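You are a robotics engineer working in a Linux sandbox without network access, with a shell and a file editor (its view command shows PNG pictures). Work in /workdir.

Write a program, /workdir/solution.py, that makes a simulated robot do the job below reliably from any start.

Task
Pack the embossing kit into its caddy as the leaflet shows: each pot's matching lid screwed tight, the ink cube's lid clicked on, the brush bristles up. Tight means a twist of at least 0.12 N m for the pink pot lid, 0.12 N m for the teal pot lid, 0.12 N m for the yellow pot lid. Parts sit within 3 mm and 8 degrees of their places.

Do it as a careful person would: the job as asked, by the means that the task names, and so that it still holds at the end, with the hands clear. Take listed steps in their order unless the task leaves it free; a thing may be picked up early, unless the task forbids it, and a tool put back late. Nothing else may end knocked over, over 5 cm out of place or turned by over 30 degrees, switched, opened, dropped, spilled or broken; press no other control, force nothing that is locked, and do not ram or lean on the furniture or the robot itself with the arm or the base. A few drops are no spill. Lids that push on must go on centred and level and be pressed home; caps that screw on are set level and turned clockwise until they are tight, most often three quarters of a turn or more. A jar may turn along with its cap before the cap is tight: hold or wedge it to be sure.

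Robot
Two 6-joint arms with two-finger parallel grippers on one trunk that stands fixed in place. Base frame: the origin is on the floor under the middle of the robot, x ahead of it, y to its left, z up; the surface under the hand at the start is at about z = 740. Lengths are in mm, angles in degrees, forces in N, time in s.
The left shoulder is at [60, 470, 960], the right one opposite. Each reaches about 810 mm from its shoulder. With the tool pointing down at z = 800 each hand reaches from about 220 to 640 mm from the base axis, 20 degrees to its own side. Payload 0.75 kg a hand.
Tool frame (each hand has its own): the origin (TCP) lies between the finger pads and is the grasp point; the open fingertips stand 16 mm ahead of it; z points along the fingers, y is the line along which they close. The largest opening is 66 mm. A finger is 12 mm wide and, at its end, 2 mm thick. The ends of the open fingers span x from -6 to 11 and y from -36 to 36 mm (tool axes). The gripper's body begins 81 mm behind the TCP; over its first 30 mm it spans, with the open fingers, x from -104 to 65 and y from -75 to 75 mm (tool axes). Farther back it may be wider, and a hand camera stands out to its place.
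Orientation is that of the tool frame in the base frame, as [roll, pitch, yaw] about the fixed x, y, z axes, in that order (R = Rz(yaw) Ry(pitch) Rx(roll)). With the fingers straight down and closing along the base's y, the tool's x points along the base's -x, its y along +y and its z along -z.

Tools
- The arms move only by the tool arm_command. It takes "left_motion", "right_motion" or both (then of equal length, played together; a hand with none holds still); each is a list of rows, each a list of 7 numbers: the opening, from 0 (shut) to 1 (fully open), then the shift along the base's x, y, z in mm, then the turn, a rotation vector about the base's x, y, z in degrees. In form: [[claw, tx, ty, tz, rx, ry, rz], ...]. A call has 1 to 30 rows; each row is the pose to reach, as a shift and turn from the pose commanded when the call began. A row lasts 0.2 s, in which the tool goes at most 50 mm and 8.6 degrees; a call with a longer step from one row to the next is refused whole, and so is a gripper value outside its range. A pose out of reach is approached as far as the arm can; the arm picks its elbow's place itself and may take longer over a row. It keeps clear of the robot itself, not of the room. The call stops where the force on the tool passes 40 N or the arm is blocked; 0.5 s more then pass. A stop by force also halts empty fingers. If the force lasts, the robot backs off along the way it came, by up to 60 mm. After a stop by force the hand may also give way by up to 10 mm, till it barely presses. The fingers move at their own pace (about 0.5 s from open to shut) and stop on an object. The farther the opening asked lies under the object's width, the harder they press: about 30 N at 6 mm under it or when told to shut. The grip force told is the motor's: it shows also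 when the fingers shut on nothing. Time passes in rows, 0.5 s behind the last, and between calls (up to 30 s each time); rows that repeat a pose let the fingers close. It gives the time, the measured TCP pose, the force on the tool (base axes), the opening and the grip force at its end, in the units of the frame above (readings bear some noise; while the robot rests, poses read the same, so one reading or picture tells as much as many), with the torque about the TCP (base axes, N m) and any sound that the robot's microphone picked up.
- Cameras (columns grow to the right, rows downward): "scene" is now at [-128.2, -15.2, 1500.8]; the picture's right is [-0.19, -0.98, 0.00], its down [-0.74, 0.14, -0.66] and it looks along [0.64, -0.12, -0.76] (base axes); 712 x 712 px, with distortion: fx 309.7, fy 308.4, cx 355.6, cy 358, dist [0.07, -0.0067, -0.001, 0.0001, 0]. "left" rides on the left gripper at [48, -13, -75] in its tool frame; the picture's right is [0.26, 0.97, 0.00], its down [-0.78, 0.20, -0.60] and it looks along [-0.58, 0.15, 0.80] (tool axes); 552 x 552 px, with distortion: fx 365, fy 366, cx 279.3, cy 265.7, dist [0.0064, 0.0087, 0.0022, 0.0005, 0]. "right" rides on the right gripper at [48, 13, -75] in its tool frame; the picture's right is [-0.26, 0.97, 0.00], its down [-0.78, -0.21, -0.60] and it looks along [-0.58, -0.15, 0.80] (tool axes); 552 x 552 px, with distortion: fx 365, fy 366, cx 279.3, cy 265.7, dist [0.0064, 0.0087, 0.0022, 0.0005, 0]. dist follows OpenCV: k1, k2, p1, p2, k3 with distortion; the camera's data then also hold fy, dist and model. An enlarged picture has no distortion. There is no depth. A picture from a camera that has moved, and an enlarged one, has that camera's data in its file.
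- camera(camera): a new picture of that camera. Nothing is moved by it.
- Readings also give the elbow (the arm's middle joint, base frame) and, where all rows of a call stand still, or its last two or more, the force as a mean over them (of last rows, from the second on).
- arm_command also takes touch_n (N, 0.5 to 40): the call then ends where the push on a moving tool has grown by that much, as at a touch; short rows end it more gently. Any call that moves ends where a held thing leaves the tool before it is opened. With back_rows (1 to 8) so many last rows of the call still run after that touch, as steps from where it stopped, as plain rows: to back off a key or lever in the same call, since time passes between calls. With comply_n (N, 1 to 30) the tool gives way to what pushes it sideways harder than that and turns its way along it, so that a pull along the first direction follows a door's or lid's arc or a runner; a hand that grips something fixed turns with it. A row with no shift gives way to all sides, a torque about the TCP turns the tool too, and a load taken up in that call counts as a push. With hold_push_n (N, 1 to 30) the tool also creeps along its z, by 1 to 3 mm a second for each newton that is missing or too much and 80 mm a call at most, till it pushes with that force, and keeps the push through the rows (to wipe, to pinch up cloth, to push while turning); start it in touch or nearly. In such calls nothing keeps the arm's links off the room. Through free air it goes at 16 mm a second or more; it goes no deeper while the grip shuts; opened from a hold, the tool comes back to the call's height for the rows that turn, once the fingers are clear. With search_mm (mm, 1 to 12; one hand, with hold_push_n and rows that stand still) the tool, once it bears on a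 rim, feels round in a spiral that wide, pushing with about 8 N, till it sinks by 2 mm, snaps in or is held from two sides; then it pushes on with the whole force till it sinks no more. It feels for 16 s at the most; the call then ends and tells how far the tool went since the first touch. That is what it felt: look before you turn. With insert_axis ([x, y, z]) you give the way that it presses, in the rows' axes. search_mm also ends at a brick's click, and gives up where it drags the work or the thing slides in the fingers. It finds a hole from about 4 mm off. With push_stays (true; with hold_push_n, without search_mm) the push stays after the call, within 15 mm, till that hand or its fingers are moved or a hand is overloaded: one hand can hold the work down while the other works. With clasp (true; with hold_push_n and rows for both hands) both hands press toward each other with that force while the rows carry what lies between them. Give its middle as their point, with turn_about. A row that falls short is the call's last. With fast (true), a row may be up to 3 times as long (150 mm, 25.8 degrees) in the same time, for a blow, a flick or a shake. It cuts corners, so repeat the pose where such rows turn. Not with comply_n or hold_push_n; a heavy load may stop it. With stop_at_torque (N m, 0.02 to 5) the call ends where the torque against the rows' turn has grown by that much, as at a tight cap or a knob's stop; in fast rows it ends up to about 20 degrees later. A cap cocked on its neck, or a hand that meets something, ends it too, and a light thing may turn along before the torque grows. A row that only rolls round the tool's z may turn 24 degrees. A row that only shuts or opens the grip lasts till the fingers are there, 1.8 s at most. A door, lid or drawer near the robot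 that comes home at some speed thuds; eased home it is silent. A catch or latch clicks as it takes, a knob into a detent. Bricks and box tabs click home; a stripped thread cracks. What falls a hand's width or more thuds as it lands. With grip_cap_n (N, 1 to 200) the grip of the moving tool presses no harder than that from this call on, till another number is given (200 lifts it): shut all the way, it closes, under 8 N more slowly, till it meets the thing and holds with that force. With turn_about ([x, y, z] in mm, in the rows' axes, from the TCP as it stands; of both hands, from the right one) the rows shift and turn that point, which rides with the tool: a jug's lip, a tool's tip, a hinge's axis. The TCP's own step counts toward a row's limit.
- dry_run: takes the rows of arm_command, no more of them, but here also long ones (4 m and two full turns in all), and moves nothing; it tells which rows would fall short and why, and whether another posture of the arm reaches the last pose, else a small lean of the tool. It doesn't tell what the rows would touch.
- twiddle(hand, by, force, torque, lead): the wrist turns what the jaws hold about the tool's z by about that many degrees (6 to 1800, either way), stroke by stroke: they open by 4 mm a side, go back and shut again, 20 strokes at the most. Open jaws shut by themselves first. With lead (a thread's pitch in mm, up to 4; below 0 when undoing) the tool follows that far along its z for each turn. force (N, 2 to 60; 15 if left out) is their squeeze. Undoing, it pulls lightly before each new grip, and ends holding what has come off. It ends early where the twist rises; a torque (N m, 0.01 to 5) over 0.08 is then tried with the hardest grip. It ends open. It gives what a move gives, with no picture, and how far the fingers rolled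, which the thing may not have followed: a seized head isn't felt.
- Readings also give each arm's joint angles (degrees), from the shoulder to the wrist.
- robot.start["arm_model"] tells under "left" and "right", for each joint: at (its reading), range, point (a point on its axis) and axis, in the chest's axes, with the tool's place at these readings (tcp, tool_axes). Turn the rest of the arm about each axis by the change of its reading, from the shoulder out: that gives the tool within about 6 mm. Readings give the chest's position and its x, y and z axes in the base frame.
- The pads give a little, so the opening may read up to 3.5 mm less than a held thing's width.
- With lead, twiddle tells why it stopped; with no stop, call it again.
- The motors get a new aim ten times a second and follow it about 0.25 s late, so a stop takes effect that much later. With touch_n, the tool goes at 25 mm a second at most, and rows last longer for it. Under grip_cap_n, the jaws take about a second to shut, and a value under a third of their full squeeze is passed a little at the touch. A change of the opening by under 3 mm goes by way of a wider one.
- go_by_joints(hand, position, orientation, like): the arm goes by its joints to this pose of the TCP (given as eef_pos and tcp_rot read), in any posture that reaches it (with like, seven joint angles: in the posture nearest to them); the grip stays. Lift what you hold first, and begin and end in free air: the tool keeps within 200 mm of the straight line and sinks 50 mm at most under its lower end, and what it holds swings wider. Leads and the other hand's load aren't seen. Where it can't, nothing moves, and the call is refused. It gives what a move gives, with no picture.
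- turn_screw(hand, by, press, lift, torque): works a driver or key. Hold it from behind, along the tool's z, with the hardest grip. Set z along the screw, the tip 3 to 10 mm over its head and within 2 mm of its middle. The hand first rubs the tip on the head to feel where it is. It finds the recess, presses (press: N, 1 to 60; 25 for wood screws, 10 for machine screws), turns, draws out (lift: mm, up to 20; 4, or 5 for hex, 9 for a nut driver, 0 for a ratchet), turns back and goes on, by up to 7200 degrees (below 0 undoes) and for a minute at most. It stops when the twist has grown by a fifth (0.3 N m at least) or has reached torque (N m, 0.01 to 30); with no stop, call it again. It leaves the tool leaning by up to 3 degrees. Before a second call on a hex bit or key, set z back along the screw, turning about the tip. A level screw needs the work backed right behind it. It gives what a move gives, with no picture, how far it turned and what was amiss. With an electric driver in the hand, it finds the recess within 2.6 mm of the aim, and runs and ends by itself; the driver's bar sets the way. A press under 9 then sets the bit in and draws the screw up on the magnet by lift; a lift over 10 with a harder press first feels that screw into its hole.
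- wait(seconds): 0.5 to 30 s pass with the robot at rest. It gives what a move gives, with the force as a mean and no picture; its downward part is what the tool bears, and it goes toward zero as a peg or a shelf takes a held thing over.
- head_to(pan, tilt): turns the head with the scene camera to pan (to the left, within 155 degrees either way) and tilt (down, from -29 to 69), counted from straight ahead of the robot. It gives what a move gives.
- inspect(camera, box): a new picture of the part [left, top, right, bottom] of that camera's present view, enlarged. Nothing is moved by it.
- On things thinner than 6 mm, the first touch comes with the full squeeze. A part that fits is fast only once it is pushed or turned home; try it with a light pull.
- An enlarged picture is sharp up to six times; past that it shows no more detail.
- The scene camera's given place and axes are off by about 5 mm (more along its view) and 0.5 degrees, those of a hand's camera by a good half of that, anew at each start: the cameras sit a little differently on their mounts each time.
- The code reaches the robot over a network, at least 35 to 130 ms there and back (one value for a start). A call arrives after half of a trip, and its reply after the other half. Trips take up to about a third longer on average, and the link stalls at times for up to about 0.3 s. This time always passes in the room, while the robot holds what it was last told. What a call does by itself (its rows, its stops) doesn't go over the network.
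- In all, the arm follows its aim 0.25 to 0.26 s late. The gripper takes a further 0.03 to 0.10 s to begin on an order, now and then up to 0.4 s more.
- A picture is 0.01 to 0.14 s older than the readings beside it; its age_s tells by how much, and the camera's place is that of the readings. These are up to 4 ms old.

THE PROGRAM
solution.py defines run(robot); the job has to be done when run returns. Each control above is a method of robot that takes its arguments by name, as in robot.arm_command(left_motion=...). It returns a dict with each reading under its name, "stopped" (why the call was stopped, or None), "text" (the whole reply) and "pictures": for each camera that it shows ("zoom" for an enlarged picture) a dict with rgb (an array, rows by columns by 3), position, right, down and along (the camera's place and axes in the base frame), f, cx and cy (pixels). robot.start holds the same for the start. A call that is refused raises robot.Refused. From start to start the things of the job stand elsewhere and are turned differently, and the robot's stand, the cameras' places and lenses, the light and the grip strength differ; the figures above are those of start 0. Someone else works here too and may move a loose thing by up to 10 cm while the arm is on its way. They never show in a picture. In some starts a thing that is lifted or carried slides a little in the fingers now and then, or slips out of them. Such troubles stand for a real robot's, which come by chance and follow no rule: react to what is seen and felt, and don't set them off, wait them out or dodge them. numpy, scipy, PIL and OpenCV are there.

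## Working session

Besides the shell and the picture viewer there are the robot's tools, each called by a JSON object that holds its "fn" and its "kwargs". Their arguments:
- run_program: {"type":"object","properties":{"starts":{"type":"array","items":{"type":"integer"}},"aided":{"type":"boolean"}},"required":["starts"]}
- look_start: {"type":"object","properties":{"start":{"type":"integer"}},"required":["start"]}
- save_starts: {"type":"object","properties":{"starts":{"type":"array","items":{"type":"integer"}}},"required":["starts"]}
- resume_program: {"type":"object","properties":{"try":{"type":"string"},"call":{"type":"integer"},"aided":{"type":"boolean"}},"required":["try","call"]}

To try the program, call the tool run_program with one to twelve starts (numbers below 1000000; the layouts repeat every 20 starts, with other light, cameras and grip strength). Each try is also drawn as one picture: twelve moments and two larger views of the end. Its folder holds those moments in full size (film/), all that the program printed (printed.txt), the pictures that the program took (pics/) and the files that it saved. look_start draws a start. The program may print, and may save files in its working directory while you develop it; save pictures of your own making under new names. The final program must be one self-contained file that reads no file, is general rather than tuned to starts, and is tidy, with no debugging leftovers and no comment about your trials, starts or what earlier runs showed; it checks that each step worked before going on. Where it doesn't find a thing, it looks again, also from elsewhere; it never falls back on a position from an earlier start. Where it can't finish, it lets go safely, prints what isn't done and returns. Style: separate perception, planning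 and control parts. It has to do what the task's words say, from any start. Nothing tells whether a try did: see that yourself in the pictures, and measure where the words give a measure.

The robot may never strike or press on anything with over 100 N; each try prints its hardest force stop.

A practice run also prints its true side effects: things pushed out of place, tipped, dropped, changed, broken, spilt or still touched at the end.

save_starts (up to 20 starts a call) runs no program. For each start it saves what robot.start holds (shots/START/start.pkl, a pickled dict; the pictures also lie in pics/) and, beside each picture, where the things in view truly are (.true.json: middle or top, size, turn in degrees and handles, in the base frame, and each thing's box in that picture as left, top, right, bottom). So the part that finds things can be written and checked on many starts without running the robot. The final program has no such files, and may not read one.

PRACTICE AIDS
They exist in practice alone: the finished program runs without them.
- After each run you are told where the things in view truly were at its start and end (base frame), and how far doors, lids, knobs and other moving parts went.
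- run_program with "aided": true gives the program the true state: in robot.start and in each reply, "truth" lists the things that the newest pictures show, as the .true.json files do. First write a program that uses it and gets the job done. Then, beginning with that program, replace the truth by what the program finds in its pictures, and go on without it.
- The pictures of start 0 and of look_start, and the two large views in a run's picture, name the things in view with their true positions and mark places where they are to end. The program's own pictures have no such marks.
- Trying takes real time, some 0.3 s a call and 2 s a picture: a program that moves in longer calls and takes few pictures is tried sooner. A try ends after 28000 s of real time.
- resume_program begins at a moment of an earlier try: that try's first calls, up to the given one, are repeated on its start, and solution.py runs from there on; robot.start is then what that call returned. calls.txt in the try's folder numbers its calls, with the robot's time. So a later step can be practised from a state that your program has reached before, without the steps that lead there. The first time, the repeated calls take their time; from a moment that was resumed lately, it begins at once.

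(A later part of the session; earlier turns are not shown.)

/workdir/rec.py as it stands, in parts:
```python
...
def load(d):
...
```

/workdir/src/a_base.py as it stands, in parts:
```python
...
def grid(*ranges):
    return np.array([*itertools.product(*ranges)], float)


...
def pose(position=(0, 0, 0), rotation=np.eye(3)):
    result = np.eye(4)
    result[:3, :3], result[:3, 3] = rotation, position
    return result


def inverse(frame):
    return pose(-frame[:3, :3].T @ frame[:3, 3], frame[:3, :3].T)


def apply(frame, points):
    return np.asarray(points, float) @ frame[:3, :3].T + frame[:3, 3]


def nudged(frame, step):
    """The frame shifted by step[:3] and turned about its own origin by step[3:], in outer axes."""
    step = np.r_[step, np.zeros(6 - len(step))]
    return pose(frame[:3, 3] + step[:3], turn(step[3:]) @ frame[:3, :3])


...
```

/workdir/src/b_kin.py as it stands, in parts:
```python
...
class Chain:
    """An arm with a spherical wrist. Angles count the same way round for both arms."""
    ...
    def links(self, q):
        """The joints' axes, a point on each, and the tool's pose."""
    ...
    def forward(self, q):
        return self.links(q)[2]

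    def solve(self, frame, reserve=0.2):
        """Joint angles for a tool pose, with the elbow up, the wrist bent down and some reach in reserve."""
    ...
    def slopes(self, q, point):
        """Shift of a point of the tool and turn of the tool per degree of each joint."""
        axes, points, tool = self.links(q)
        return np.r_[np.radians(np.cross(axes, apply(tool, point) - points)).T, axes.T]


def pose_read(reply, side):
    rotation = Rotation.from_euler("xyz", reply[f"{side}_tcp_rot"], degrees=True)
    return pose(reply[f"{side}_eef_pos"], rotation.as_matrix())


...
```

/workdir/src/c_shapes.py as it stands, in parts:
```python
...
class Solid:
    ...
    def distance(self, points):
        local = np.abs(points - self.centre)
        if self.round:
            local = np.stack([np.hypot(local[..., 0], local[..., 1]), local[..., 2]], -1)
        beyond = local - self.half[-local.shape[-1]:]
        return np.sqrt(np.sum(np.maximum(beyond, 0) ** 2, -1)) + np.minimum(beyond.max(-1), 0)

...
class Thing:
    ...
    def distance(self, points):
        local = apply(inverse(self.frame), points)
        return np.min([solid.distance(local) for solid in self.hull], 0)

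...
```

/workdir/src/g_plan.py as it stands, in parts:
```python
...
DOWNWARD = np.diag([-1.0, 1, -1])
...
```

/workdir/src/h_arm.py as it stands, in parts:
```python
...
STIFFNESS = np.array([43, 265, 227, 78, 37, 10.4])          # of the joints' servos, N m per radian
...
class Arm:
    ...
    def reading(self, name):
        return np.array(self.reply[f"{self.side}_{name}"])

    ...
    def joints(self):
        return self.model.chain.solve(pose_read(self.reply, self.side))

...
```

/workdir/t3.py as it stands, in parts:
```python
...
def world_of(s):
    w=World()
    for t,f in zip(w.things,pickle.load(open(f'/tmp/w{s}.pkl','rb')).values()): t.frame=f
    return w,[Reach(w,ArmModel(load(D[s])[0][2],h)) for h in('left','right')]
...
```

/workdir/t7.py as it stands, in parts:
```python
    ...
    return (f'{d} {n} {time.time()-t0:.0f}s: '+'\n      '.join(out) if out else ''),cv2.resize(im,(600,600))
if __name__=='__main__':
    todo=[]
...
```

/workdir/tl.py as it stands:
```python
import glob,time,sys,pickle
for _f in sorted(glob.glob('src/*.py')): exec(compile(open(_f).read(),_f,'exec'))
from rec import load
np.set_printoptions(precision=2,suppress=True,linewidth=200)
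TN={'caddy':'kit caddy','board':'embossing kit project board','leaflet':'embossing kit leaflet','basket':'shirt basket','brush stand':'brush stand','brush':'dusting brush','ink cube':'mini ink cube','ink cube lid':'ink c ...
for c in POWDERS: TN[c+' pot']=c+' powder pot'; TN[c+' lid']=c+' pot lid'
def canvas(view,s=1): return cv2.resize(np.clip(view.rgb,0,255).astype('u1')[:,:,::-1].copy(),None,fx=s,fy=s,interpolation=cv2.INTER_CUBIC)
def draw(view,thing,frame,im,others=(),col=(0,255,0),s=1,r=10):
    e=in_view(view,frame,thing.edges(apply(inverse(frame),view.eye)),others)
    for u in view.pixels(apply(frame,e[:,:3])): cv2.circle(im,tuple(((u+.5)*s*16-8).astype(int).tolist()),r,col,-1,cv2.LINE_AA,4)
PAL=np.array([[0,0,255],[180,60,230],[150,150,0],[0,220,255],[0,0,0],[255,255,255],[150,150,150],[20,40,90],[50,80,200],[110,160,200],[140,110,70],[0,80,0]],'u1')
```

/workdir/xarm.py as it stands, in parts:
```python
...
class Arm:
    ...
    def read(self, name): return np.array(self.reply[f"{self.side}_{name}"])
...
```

View /workdir/v/o.png

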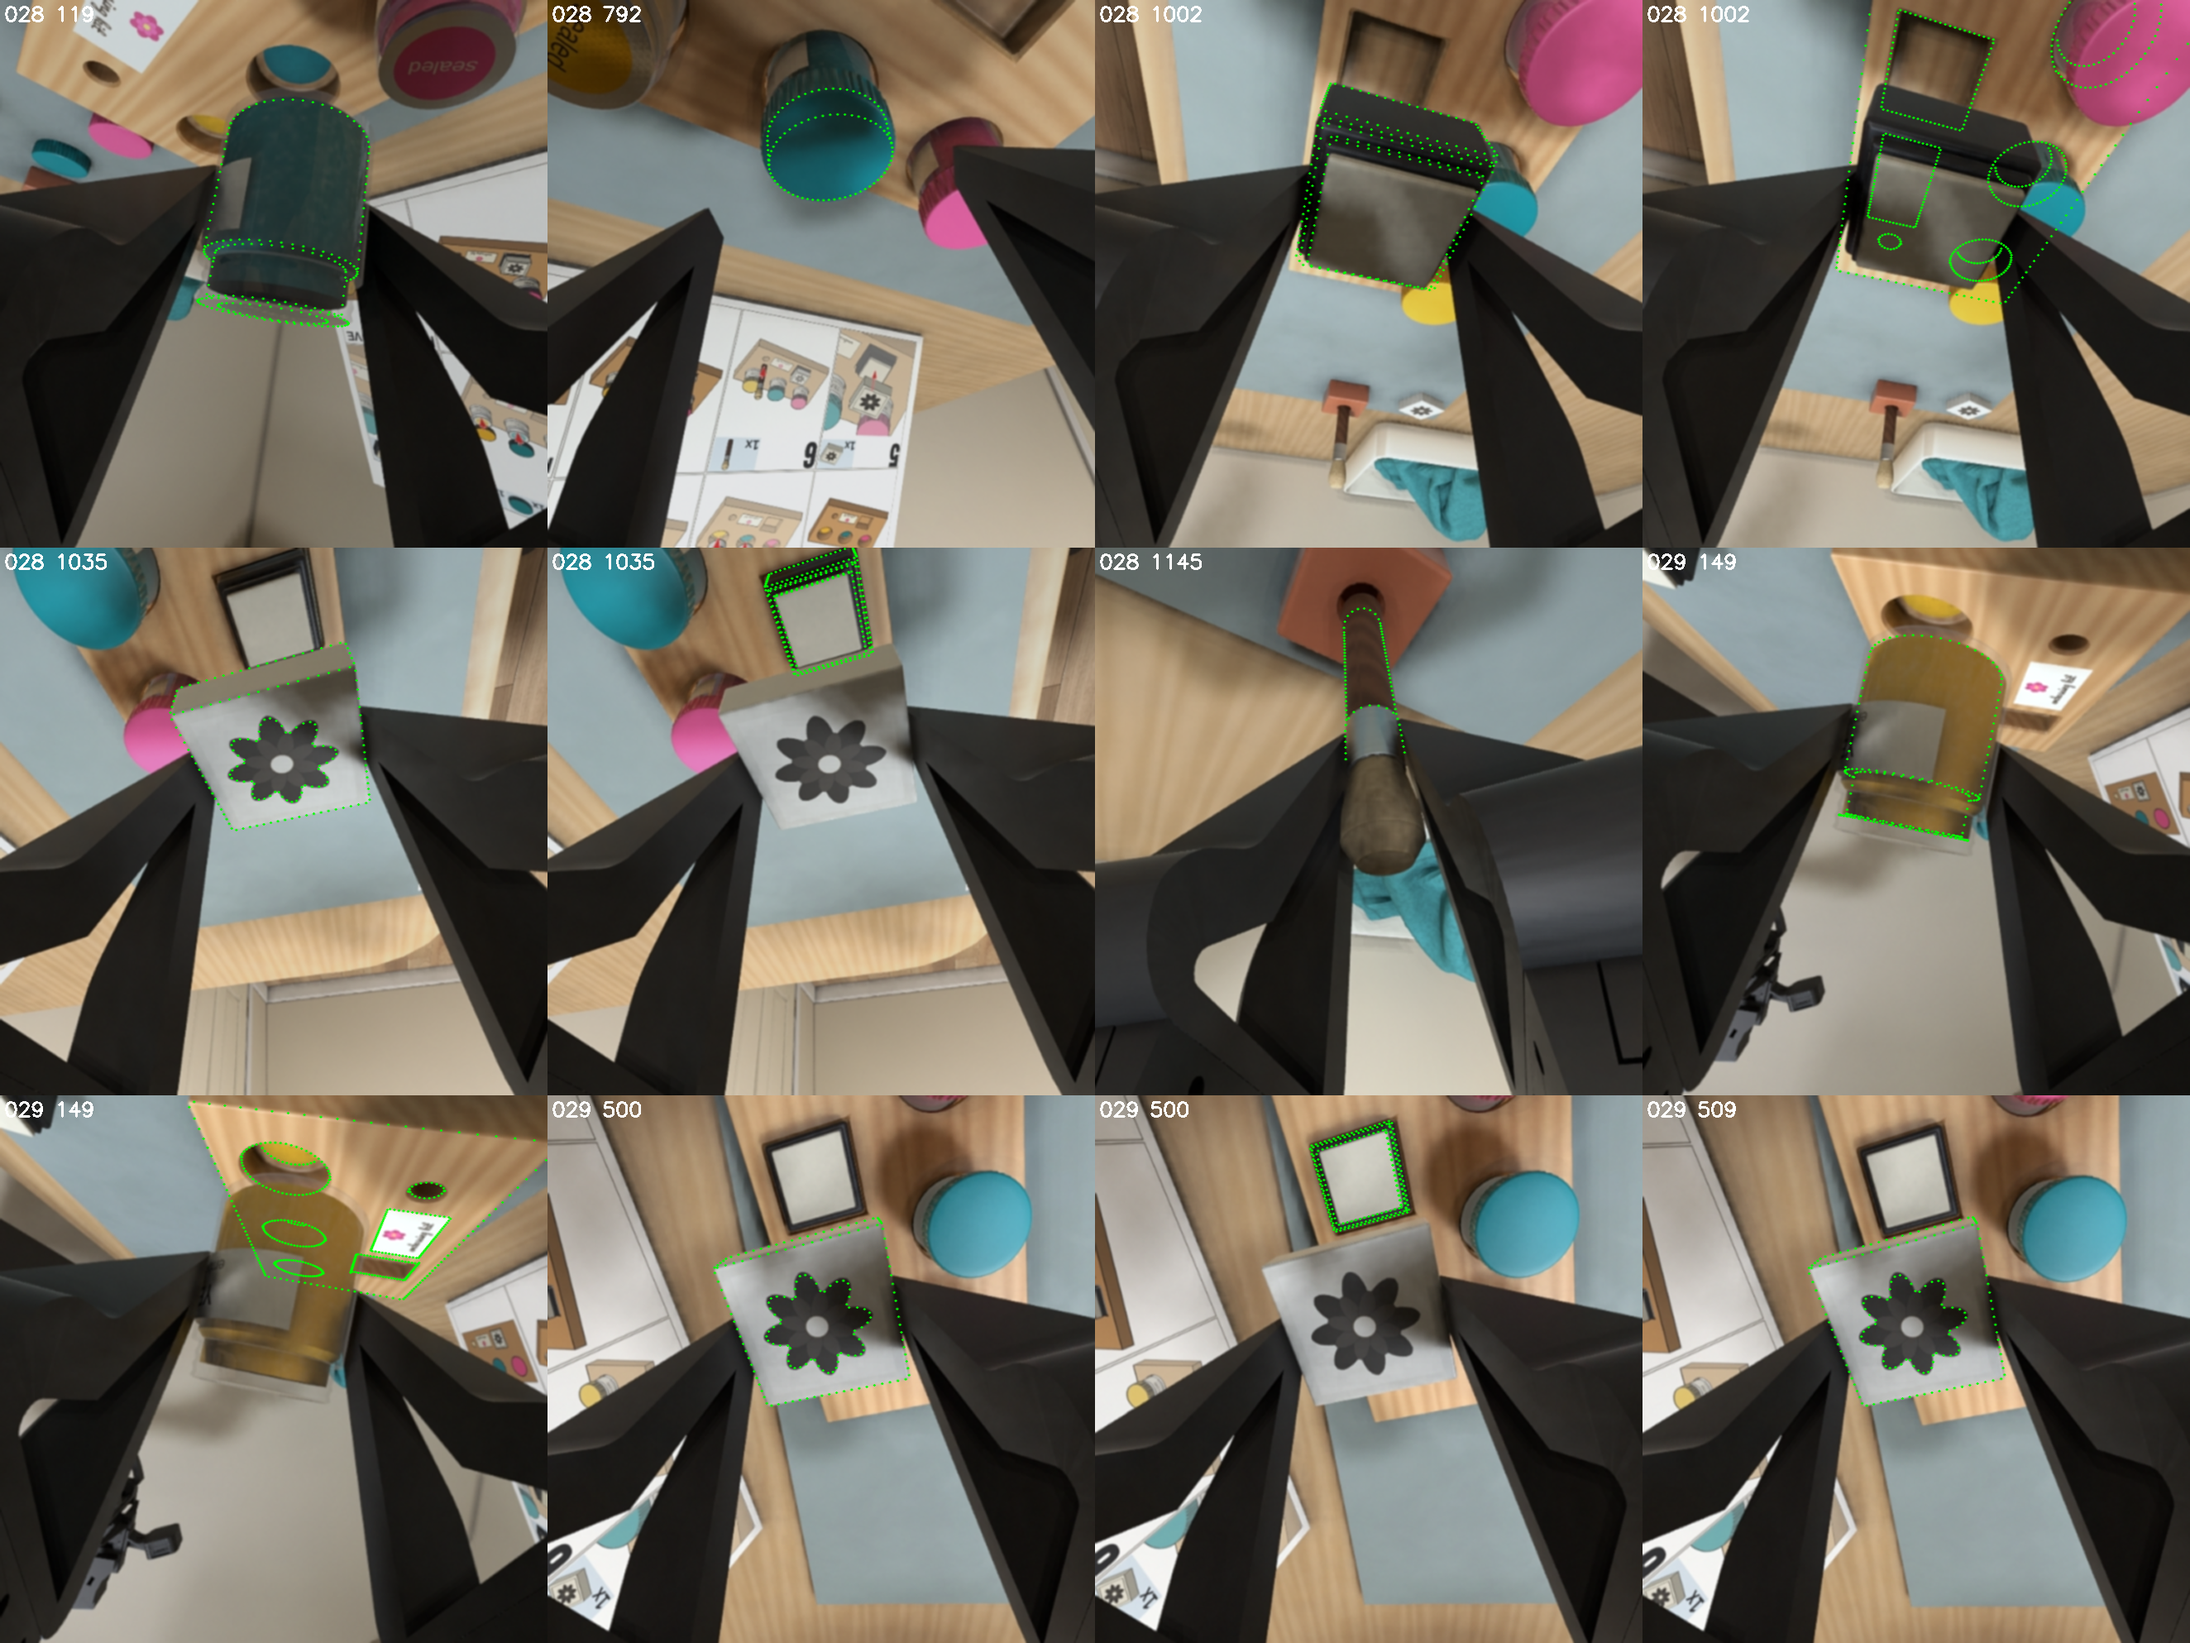

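```bash
cd /workdir
cat > /tmp/a.py <<'EOF'
import sys; sys.argv=['x']
exec(open('t3.py').read().split("def plan")[0])
w,RS=world_of('28'); r=RS[1]
for R in range(540,630,10):
    print(R, r.model.joints(pose(r.model.chain.shoulder*[1,1,0]+[R,0,811+15.4],DOWNWARD)).round(0), r.model.joints(pose(r.model.chain.shoulder*[1,1,0]+[R,0,811+15.4+50],DOWNWARD)).round(0))
for s in range(20,40):
    w,RS=world_of(str(s)); sh=np.array([r.model.chain.shoulder[:2] for r in RS]); c=w.caddy.frame
    def far(f): return np.array([np.linalg.norm(apply(f,l.place)[:2]-sh,axis=1).min() for l in w.lids])
    for p in w.pots: p.frame=None
    out=[]
    for R in (590,570):
      for yaws in ((0,),(-20,-10,0,10,20)):
        best=None
        for dx,dy,a in sorted(grid(range(-160,41,10),range(-160,161,10),yaws),key=lambda v:np.hypot(v[0],v[1])+abs(v[2])/5):
            f=nudged(c,[dx,dy,0,0,0,a])
            if far(f).max()<R and min(w.distance(apply(nudged(c,np.array([dx,dy,0,0,0,a])*k),w.caddy.cage),w.caddy,w.board,table=False).min() for k in (.25,.5,.75,1))>4:
                over=(np.abs(apply(inverse(w.board.frame)@f,w.caddy.cage))[:,:2]-[150,360]).max()
                best=f'{dx:.0f},{dy:.0f},{a:.0f}={np.hypot(dx,dy):.0f}'+('!%.0f'%over if over>0 else ''); break
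        out.append(f'{best!s:18}')
    print(s,c[:2,3].round(0),round(np.degrees(np.arctan2(c[1,0],c[0,0]))),far(c).round(0),*out)
EOF
python /tmp/a.py
```

```text
540 [ 0. 46. 63.  0. 71.  0.] [ 0. 43. 60.  0. 78.  0.]
550 [ 0. 48. 59.  0. 73.  0.] [ 0. 45. 55.  0. 80.  0.]
560 [ 0. 51. 54.  0. 75.  0.] [ 0. 48. 50.  0. 82.  0.]
570 [ 0. 54. 49.  0. 78.  0.] [ 0. 51. 44.  0. 85.  0.]
580 [ 0. 57. 42.  0. 81.  0.] [ 0. 55. 36.  0. 89.  0.]
590 [ 0. 61. 34.  0. 85.  0.] [ 0. 61. 25.  0. 94.  0.]
600 [ 0. 66. 24.  0. 90.  0.] [ 0. 61. 24.  0. 94.  0.]
610 [ 0. 66. 24.  0. 90.  0.] [ 0. 61. 24.  0. 94.  0.]
620 [ 0. 66. 24.  0. 89.  0.] [ 0. 62. 24.  0. 94.  0.]
20 [ 479. -132.] 99 [479. 512. 551.] 0,0,0=0            0,0,0=0            0,0,0=0            0,0,0=0           
21 [455.  57.] 4 [505. 548. 597.] -10,0,0=10         0,0,10=0           -20,20,0=28        -10,0,20=10       
22 [ 488. -163.] 82 [457. 505. 558.] 0,0,0=0!8          0,0,0=0!8          0,0,0=0!8          0,0,0=0!8         
23 [467.  36.] 91 [576. 575. 523.] 0,0,0=0            0,0,0=0            -10,0,0=10         -10,0,0=10        
24 [391.   8.] -18 [493. 550. 610.] -20,10,0=22!39     0,0,20=0!4         -30,30,0=42!49     -20,10,20=22!24   
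25 [412. -90.] -34 [544. 549. 564.] 0,0,0=0            0,0,0=0            0,0,0=0            0,0,0=0           
26 [523. -89.] 106 [546. 571. 604.] -10,-10,0=14       0,0,20=0!13        -30,-20,0=36       -10,-10,20=14!3   
27 [439. -18.] 153 [580. 559. 547.] 0,0,0=0            0,0,0=0            -10,-10,0=14       0,0,-10=0         
28 [501. -57.] -90 [657. 627. 583.] -80,20,0=82        -70,10,10=71       -110,20,0=112      -100,0,20=100!16  
29 [442. -29.] -90 [595. 604. 555.] -20,-10,0=22       -20,-10,0=22       -50,60,0=78        -40,-20,20=45     
30 [493.  59.] -110 [603. 626. 629.] -50,50,0=71        -40,30,-20=50      -50,70,0=86        -50,50,-20=71     
31 [506.  21.] -90 [609. 655. 636.] -10,160,0=160      -50,120,10=130     None               -30,150,-20=153   
32 [479. -73.] -90 [648. 600. 557.] -60,100,0=117      -30,-40,20=50      None               -80,120,-10=144   
33 [400. -28.] 63 [483. 553. 544.] 0,0,0=0!3          0,0,0=0!3          0,0,0=0!3          0,0,0=0!3         
34 [ 462. -101.] 104 [488. 519. 557.] 0,0,0=0            0,0,0=0            0,0,0=0            0,0,0=0           
35 [ 436. -100.] -88 [598. 551. 508.] -10,-10,0=14       0,0,20=0           -20,-20,0=28       -20,-10,20=22     
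36 [ 470. -203.] 178 [532. 472. 414.] 0,0,0=0            0,0,0=0            0,0,0=0            0,0,0=0           
37 [529. -24.] 92 [578. 625. 609.] -40,-10,0=41       -40,-10,0=41       -80,60,0=100       -70,-10,20=71     
38 [390. -54.] 0 [517. 555. 600.] -10,-10,0=14!37    0,0,-20=0!42       -30,-20,0=36!57    -20,-10,-20=22!62 
39 [527. -69.] -87 [681. 641. 602.] -100,-40,0=108     -90,-30,20=95!8    -130,-40,0=136!15  -110,-40,20=117!28
```

```bash
cd /workdir && cat rec.py; cat > fr4.py <<'EOF'
exec(open('tl.py').read())
def rows(d):
    f=open(f'runs/{d}/rec.pkl','rb'); R=[]
    while True:
        try: R.append(pickle.load(f))
        except EOFError: break
    st=R[0][2]; out=[]
    for side in('left','right'):
        ch=Chain(st['arm_model'][side],np.array(st['chest position'])); cmd=None; qp=None
        for n,(name,kw,r) in enumerate(R):
            if 'refused' in r: continue
            path=None
            if name=='go_by_joints' and kw['hand']==side: cmd=pose(kw['position'],Rotation.from_euler('xyz',kw['orientation'],degrees=True).as_matrix())
            elif name=='arm_command' and side+'_motion' in kw and cmd is not None:
                path=np.array([ch.solve(cmd)]+[ch.solve(nudged(cmd,x[1:])) for x in kw[side+'_motion']]); cmd=nudged(cmd,kw[side+'_motion'][-1][1:])
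                if r['stopped']: cmd=None; continue
            else: continue
            q=ch.solve(pose_read(r,side))
            if path is not None and qp is not None:
                J=ch.slopes(q,np.zeros(3)); J[:3]=np.degrees(J[:3])/1000
                tau=-J.T@np.r_[r[side+'_ft_force'],r[side+'_moment']]
                out.append(dict(d=d,n=n,side=side,q=q,dq=q-qp,e=path[-1]-q,tau=tau,path=path,ch=ch,F=np.array(r[side+'_ft_force']),z=ch.forward(q)[2,3]))
            qp=q
    return out
if __name__=='__main__':
    import matplotlib
EOF
python - <<'EOF'
exec(open('fr4.py').read().split("if __name__")[0])
A=sum((rows(d) for d in('027_start13','028_start8','029_start0')),[])
im=np.full((900,1500,3),255,'u1')
for k,j in enumerate((1,2,4)):
    S=[16,12,4][k]
    for a in A:
        way=a['path'][-1,j]-a['path'][max(0,len(a['path'])-8),j]
        if abs(way)<1.0 or abs(a['dq'][j])<1: continue
        tm=np.radians(a['e'][j])*STIFFNESS[j]; col=(0,0,220) if way>0 else (220,0,0)
        cv2.circle(im,(int(250+k*500+tm/S*240),int(225-a['tau'][j]/S*210)),2,col,-1)
        l=a['ch'].links(a['q']); lev=np.linalg.norm((l[1][3]*.6+.4*l[2][:3,3]-l[1][j])[:2])
        cv2.circle(im,(int(10+k*500+lev*.75),int(550-(tm-a['tau'][j])/S*400)),2,col,-1)
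    cv2.line(im,(k*500,225),(k*500+490,225),0); cv2.line(im,(k*500+250,0),(k*500+250,450),0); cv2.line(im,(k*500,550),(k*500+490,550),0)
    cv2.putText(im,f'j{j+1} read vs motor +-{S}',(k*500+10,20),0,.6,0); cv2.putText(im,'motor-read vs lever',(k*500+10,480),0,.6,0)
cv2.imwrite('v/a.png',im); pickle.dump([{k:v for k,v in a.items() if k!='ch'} for a in A],open('/tmp/fr.pkl','wb'))
EOF
```

```text
import pickle,cv2,numpy as np,glob
class Pic(dict):
    def __getitem__(s,k):
        v=dict.__getitem__(s,k)
        if k=='rgb' and isinstance(v,str): return cv2.imread(v)[:,:,::-1]
        return v
def load(d):
    out=[]; f=open(f'runs/{d}/rec.pkl','rb')
    files=sorted(glob.glob(f'runs/{d}/pics/*.png'),key=lambda p:int(p.split('/')[-1].split('_')[0]))
    while True:
        try: n,kw,r=pickle.load(f)
        except Exception: return out
        for k,p in r['pictures'].items():
            if p['rgb'] is None:
                fn=next((x for x in files if x.endswith(f'_{k}.png')),None)
                if fn: files.remove(fn)
                r['pictures'][k]=Pic(p,rgb=fn)
            else: p['rgb']=cv2.imdecode(p['rgb'],1)[:,:,::-1]
        out.append((n,kw,r))
```

View /workdir/v/a.png

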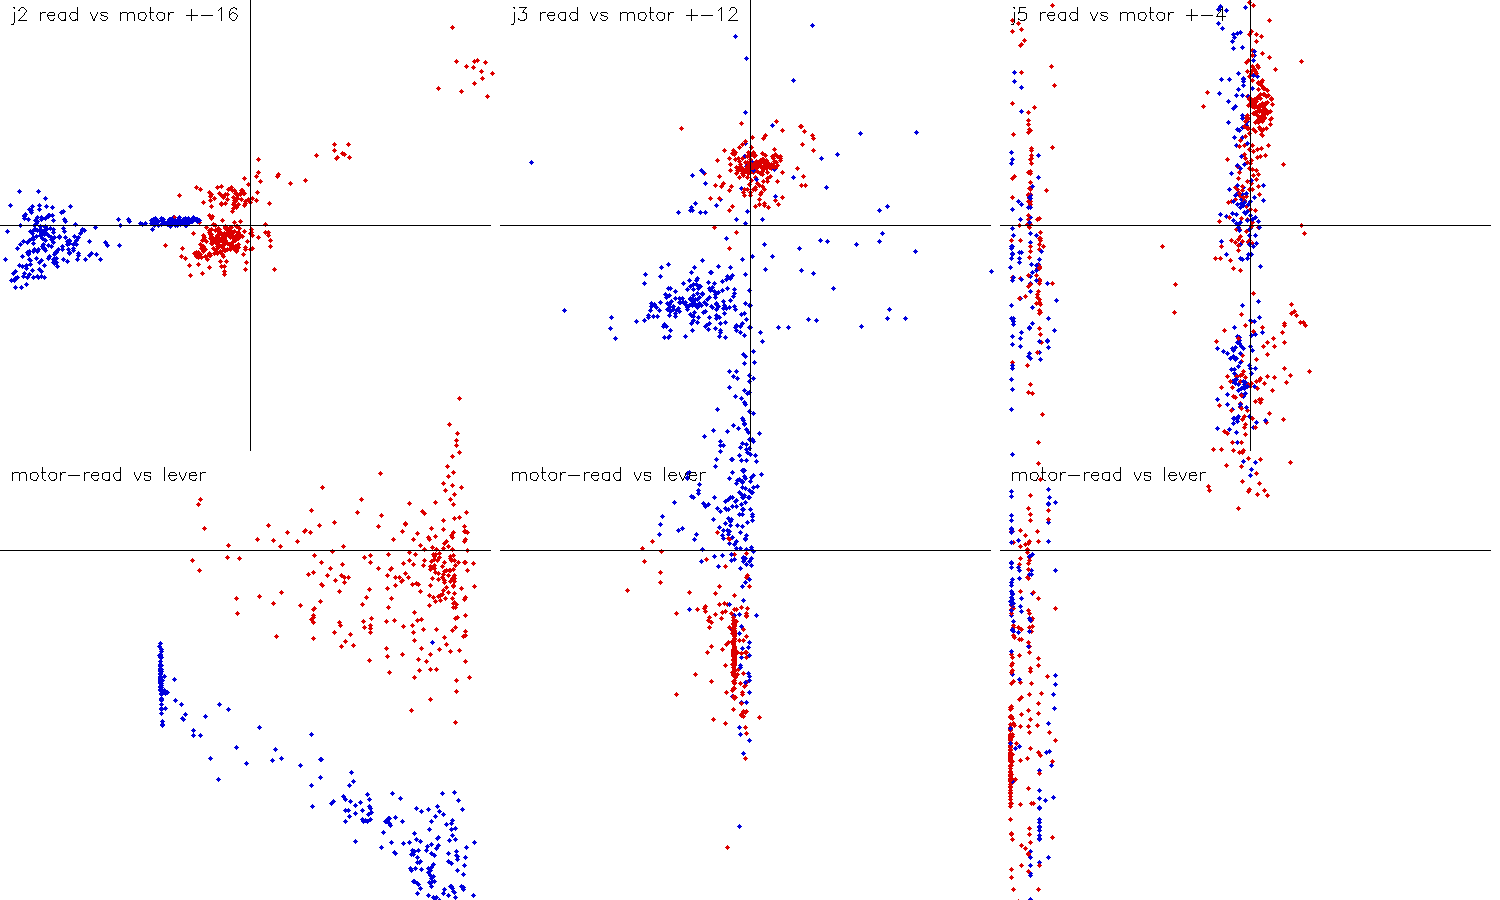

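```bash
cd /workdir && python - <<'EOF'
exec(open('fr4.py').read().split("if __name__")[0])
A=sum((rows(d) for d in('027_start13','028_start8','029_start0')),[])
im=np.full((900,1000,3),255,'u1')
for k,j in enumerate((1,2)):
    S=[18,12,4][k]
    for a in A:
        way=a['path'][-1,j]-a['path'][max(0,len(a['path'])-8),j]
        J=np.degrees(a['ch'].slopes(a['q'],np.zeros(3))[:3])/1000; tau=-J.T@a['F']
        if a['z']>900: continue
        tm=np.radians(a['e'][j])*STIFFNESS[j]; col=(0,0,220) if way>0 else (220,0,0)
        if abs(way)<1.0 or abs(a['dq'][j])<1: col=(170,170,170)
        cv2.circle(im,(int(250+k*500+tm/S*240),int(225-tau[j]/S*210)),2,col,-1)
        if a['F'][2]>8 and abs(a['dq'][j])>3: cv2.circle(im,(int(10+k*500+a['F'][2]*15),int(750-tm/S*250)),3,col,-1)
    cv2.line(im,(k*500,225),(k*500+490,225),0); cv2.line(im,(k*500+250,0),(k*500+250,450),0); cv2.line(im,(k*500,750),(k*500+490,750),0)
    cv2.putText(im,f'j{j+1} read vs motor +-{S}',(k*500+10,20),0,.6,0); cv2.putText(im,'motor vs Fz',(k*500+10,480),0,.6,0)
cv2.imwrite('v/a.png',im)
for a in A:
    if a['d'][:3]=='028' and a['F'][2]>8 and (395<a['n']<480 or 535<a['n']<560) or a['d'][:3]=='027' and a['F'][2]>8 and a['n']<330:
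        J=np.degrees(a['ch'].slopes(a['q'],np.array([0,0,15.4]))[:3])/1000; r=np.r_[np.cos(np.radians(a['q'][0])),np.sin(np.radians(a['q'][0])),0]
        print(a['n'],'Fr %.0f Fz %.0f'%(a['F']@r,a['F'][2]),'dq',a['dq'][[1,2,4]].round(1),'motor',(np.radians(a['e'])*STIFFNESS).round(2),'lever z',-J[2,[1,2,4]].round(2),'r',(r@J)[[1,2,4]].round(2))
EOF
```

```text
117 Fr -22 Fz 9 dq [ 0.3 -0.4  0.4] motor [-0.    1.94  0.04 -0.26 -0.11  0.03] lever z [ 0.57  0.29 -0.01] r [-0.17 -0.28 -0.22]
120 Fr -23 Fz 9 dq [ 0.1 -0.1 -0.2] motor [ 0.03  0.44 -1.11  0.29 -0.63 -0.04] lever z [ 0.57  0.28 -0.01] r [-0.19 -0.29 -0.22]
121 Fr -12 Fz 9 dq [ 0.5 -0.6 -0.1] motor [ 0.01 -0.34  0.96  0.35 -0.74 -0.04] lever z [ 0.57  0.28 -0.01] r [-0.19 -0.29 -0.22]
185 Fr -12 Fz 10 dq [ 0.   0.1 -0.5] motor [-0.01  1.59 -1.77 -0.24 -0.51  0.07] lever z [0.48 0.27 0.01] r [-0.16 -0.38 -0.2 ]
186 Fr -8 Fz 13 dq [ 0.1 -0.1 -0.5] motor [ 0.03  3.03 -1.25 -0.1  -0.43  0.09] lever z [0.48 0.28 0.01] r [-0.16 -0.38 -0.2 ]
187 Fr 8 Fz 10 dq [ 0.   0.1 -0. ] motor [ 0.   -0.18  0.37  0.8   0.09 -0.05] lever z [0.48 0.28 0.01] r [-0.16 -0.38 -0.2 ]
208 Fr -5 Fz 11 dq [ 0.  0. -0.] motor [ 0.05  2.7   2.03  0.2  -0.01  0.01] lever z [ 0.48  0.26 -0.01] r [-0.15 -0.36 -0.21]
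209 Fr -0 Fz 10 dq [-0.1  0.4 -0.3] motor [0.05 2.96 0.42 0.11 0.17 0.09] lever z [ 0.48  0.26 -0.01] r [-0.15 -0.36 -0.21]
210 Fr -2 Fz 9 dq [ 0.1 -0.   0. ] motor [ 0.04  2.6   0.56 -0.05  0.15  0.14] lever z [ 0.48  0.26 -0.01] r [-0.15 -0.36 -0.21]
227 Fr 9 Fz 26 dq [ 0.   0.1 -0.2] motor [ 0.04  8.9   5.09  0.4  -0.02  0.  ] lever z [ 0.48  0.26 -0.01] r [-0.15 -0.36 -0.21]
228 Fr 4 Fz 20 dq [-0.1  0.5 -0.6] motor [0.04 9.51 3.45 0.36 0.27 0.23] lever z [ 0.48  0.26 -0.01] r [-0.15 -0.36 -0.21]
229 Fr 8 Fz 23 dq [ 0.  0. -0.] motor [0.05 9.47 3.41 0.43 0.28 0.17] lever z [ 0.48  0.26 -0.01] r [-0.15 -0.36 -0.21]
244 Fr 13 Fz 29 dq [-0.   0.2 -0.2] motor [ 0.07 10.1   5.39  0.31  0.03 -0.  ] lever z [ 0.48  0.26 -0.01] r [-0.15 -0.36 -0.21]
276 Fr 4 Fz 10 dq [ 0.  -0.1 -0. ] motor [ 0.01  1.68 -1.24  0.15  0.09 -0.03] lever z [0.55 0.31 0.04] r [-0.16 -0.35 -0.21]
296 Fr -4 Fz 12 dq [-0.   0.  -0.4] motor [-0.02  1.82 -1.63 -0.04 -0.6   0.03] lever z [ 0.55  0.28 -0.  ] r [-0.15 -0.3  -0.22]
297 Fr 2 Fz 14 dq [-0.1  0.3 -0.2] motor [0.07 3.88 1.42 0.12 0.13 0.  ] lever z [ 0.55  0.28 -0.  ] r [-0.15 -0.3  -0.22]
298 Fr 12 Fz 14 dq [ 0.1  0.1 -0.2] motor [0.11 3.05 2.01 0.1  0.15 0.05] lever z [ 0.55  0.28 -0.  ] r [-0.15 -0.3  -0.22]
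299 Fr -4 Fz 10 dq [0.  0.1 0. ] motor [0.15 3.04 1.6  0.2  0.13 0.09] lever z [ 0.55  0.28 -0.  ] r [-0.15 -0.3  -0.22]
310 Fr -20 Fz 9 dq [-0.   0.1 -0.2] motor [ 0.    1.04 -1.75 -0.75 -0.24  0.08] lever z [ 0.55  0.28 -0.  ] r [-0.15 -0.3  -0.22]
311 Fr 13 Fz 26 dq [-0.   0.1 -0.2] motor [ 0.05 10.7   5.7   0.51  0.06  0.  ] lever z [ 0.55  0.28 -0.  ] r [-0.15 -0.3  -0.22]
312 Fr 5 Fz 24 dq [-0.3  0.8 -0.8] motor [ 0.24 11.72  3.03  0.42  0.48  0.24] lever z [ 0.55  0.28 -0.  ] r [-0.15 -0.31 -0.22]
313 Fr -6 Fz 23 dq [-0.   0.   0.6] motor [ 0.21 11.73  3.    0.26  0.07  0.13] lever z [ 0.55  0.28 -0.01] r [-0.15 -0.31 -0.22]
326 Fr 8 Fz 30 dq [-0.   0.1 -0.2] motor [ 0.11 11.8   6.1   0.26  0.01  0.03] lever z [ 0.55  0.28 -0.  ] r [-0.15 -0.3  -0.22]
397 Fr 19 Fz 13 dq [ 0.  -0.   0.2] motor [0.03 4.36 3.51 0.06 0.89 0.03] lever z [0.65 0.39 0.11] r [-0.15 -0.29 -0.19]
398 Fr -13 Fz 10 dq [  9.6 -18.5  23.1] motor [-0.06  5.79 -2.88  0.77  0.75 -0.04] lever z [0.64 0.36 0.05] r [-0.15 -0.25 -0.2 ]
410 Fr 18 Fz 15 dq [-0.1  0.2  0.2] motor [ 0.05  4.94  2.55  0.36  0.93 -0.01] lever z [0.65 0.39 0.11] r [-0.15 -0.3  -0.19]
411 Fr -13 Fz 12 dq [  9.5 -18.7  23.2] motor [ 0.1   5.61 -1.47  0.58  0.69  0.05] lever z [0.65 0.36 0.05] r [-0.15 -0.25 -0.2 ]
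425 Fr 16 Fz 26 dq [-0.3  0.2  1.5] motor [ 0.03 14.37  7.55  0.27  1.37 -0.01] lever z [0.65 0.38 0.1 ] r [-0.15 -0.3  -0.19]
426 Fr -8 Fz 21 dq [  9.2 -18.2  23.6] motor [-0.13 14.97  1.14  1.13  0.9  -0.07] lever z [0.64 0.35 0.04] r [-0.15 -0.25 -0.21]
439 Fr 26 Fz 25 dq [-0.3  0.2  1.4] motor [ 0.05 14.05  7.42  0.04  1.47  0.04] lever z [0.65 0.38 0.1 ] r [-0.15 -0.3  -0.19]
440 Fr -19 Fz 23 dq [  9.1 -18.1  24.3] motor [ 0.08 13.77  3.56  1.18  0.29 -0.04] lever z [0.63 0.35 0.04] r [-0.15 -0.26 -0.21]
452 Fr 22 Fz 25 dq [-0.2 -0.1  1.6] motor [ 0.02 13.19  8.43 -0.04  1.3   0.04] lever z [0.63 0.38 0.1 ] r [-0.15 -0.31 -0.19]
453 Fr -18 Fz 23 dq [  7.7 -14.9  23.1] motor [-0.29 14.92  0.12  0.82  0.54 -0.02] lever z [0.62 0.34 0.04] r [-0.15 -0.28 -0.21]
464 Fr -12 Fz 8 dq [ 0.   0.  -0.2] motor [ 0.02  1.23 -1.59 -0.63  0.3   0.05] lever z [0.64 0.38 0.11] r [-0.15 -0.31 -0.19]
465 Fr 20 Fz 25 dq [-0.2  0.   1.6] motor [ 0.06 13.12  8.17  0.03  1.33  0.04] lever z [0.63 0.38 0.1 ] r [-0.15 -0.31 -0.19]
466 Fr -19 Fz 24 dq [  7.3 -14.4  22.9] motor [-0.29 15.71 -0.2   0.7   0.57  0.  ] lever z [0.62 0.34 0.04] r [-0.15 -0.28 -0.21]
476 Fr 24 Fz 26 dq [-0.3  0.2  1.3] motor [ 0.06 13.53  7.41  0.03  1.48  0.02] lever z [0.63 0.37 0.1 ] r [-0.15 -0.32 -0.19]
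477 Fr -19 Fz 23 dq [  7.3 -14.4  23.1] motor [-0.32 14.42  1.2   0.58  0.39  0.04] lever z [0.61 0.34 0.03] r [-0.15 -0.28 -0.21]
536 Fr -23 Fz 22 dq [ 10.4 -20.4  23.3] motor [-0.26 14.94 -0.42  0.36  0.56  0.06] lever z [0.61 0.32 0.02] r [-0.15 -0.25 -0.21]
546 Fr 29 Fz 26 dq [-0.3  0.4  0.6] motor [ 0.08 13.33  6.16 -0.04  1.19  0.06] lever z [0.62 0.36 0.07] r [-0.15 -0.3  -0.2 ]
547 Fr 13 Fz 27 dq [ 10.7 -20.9  23.8] motor [-0.22 12.72  3.11  0.52  0.11  0.04] lever z [0.61 0.32 0.02] r [-0.15 -0.25 -0.21]
558 Fr 30 Fz 25 dq [-0.  -0.   0.6] motor [ 0.1  12.24  7.64  0.03  1.11 -0.03] lever z [0.62 0.35 0.07] r [-0.15 -0.3  -0.2 ]
559 Fr -18 Fz 24 dq [ 1.9 -3.7  6.9] motor [ 0.01 15.18  0.12  0.25  0.89  0.07] lever z [0.61 0.34 0.05] r [-0.15 -0.29 -0.21]
```

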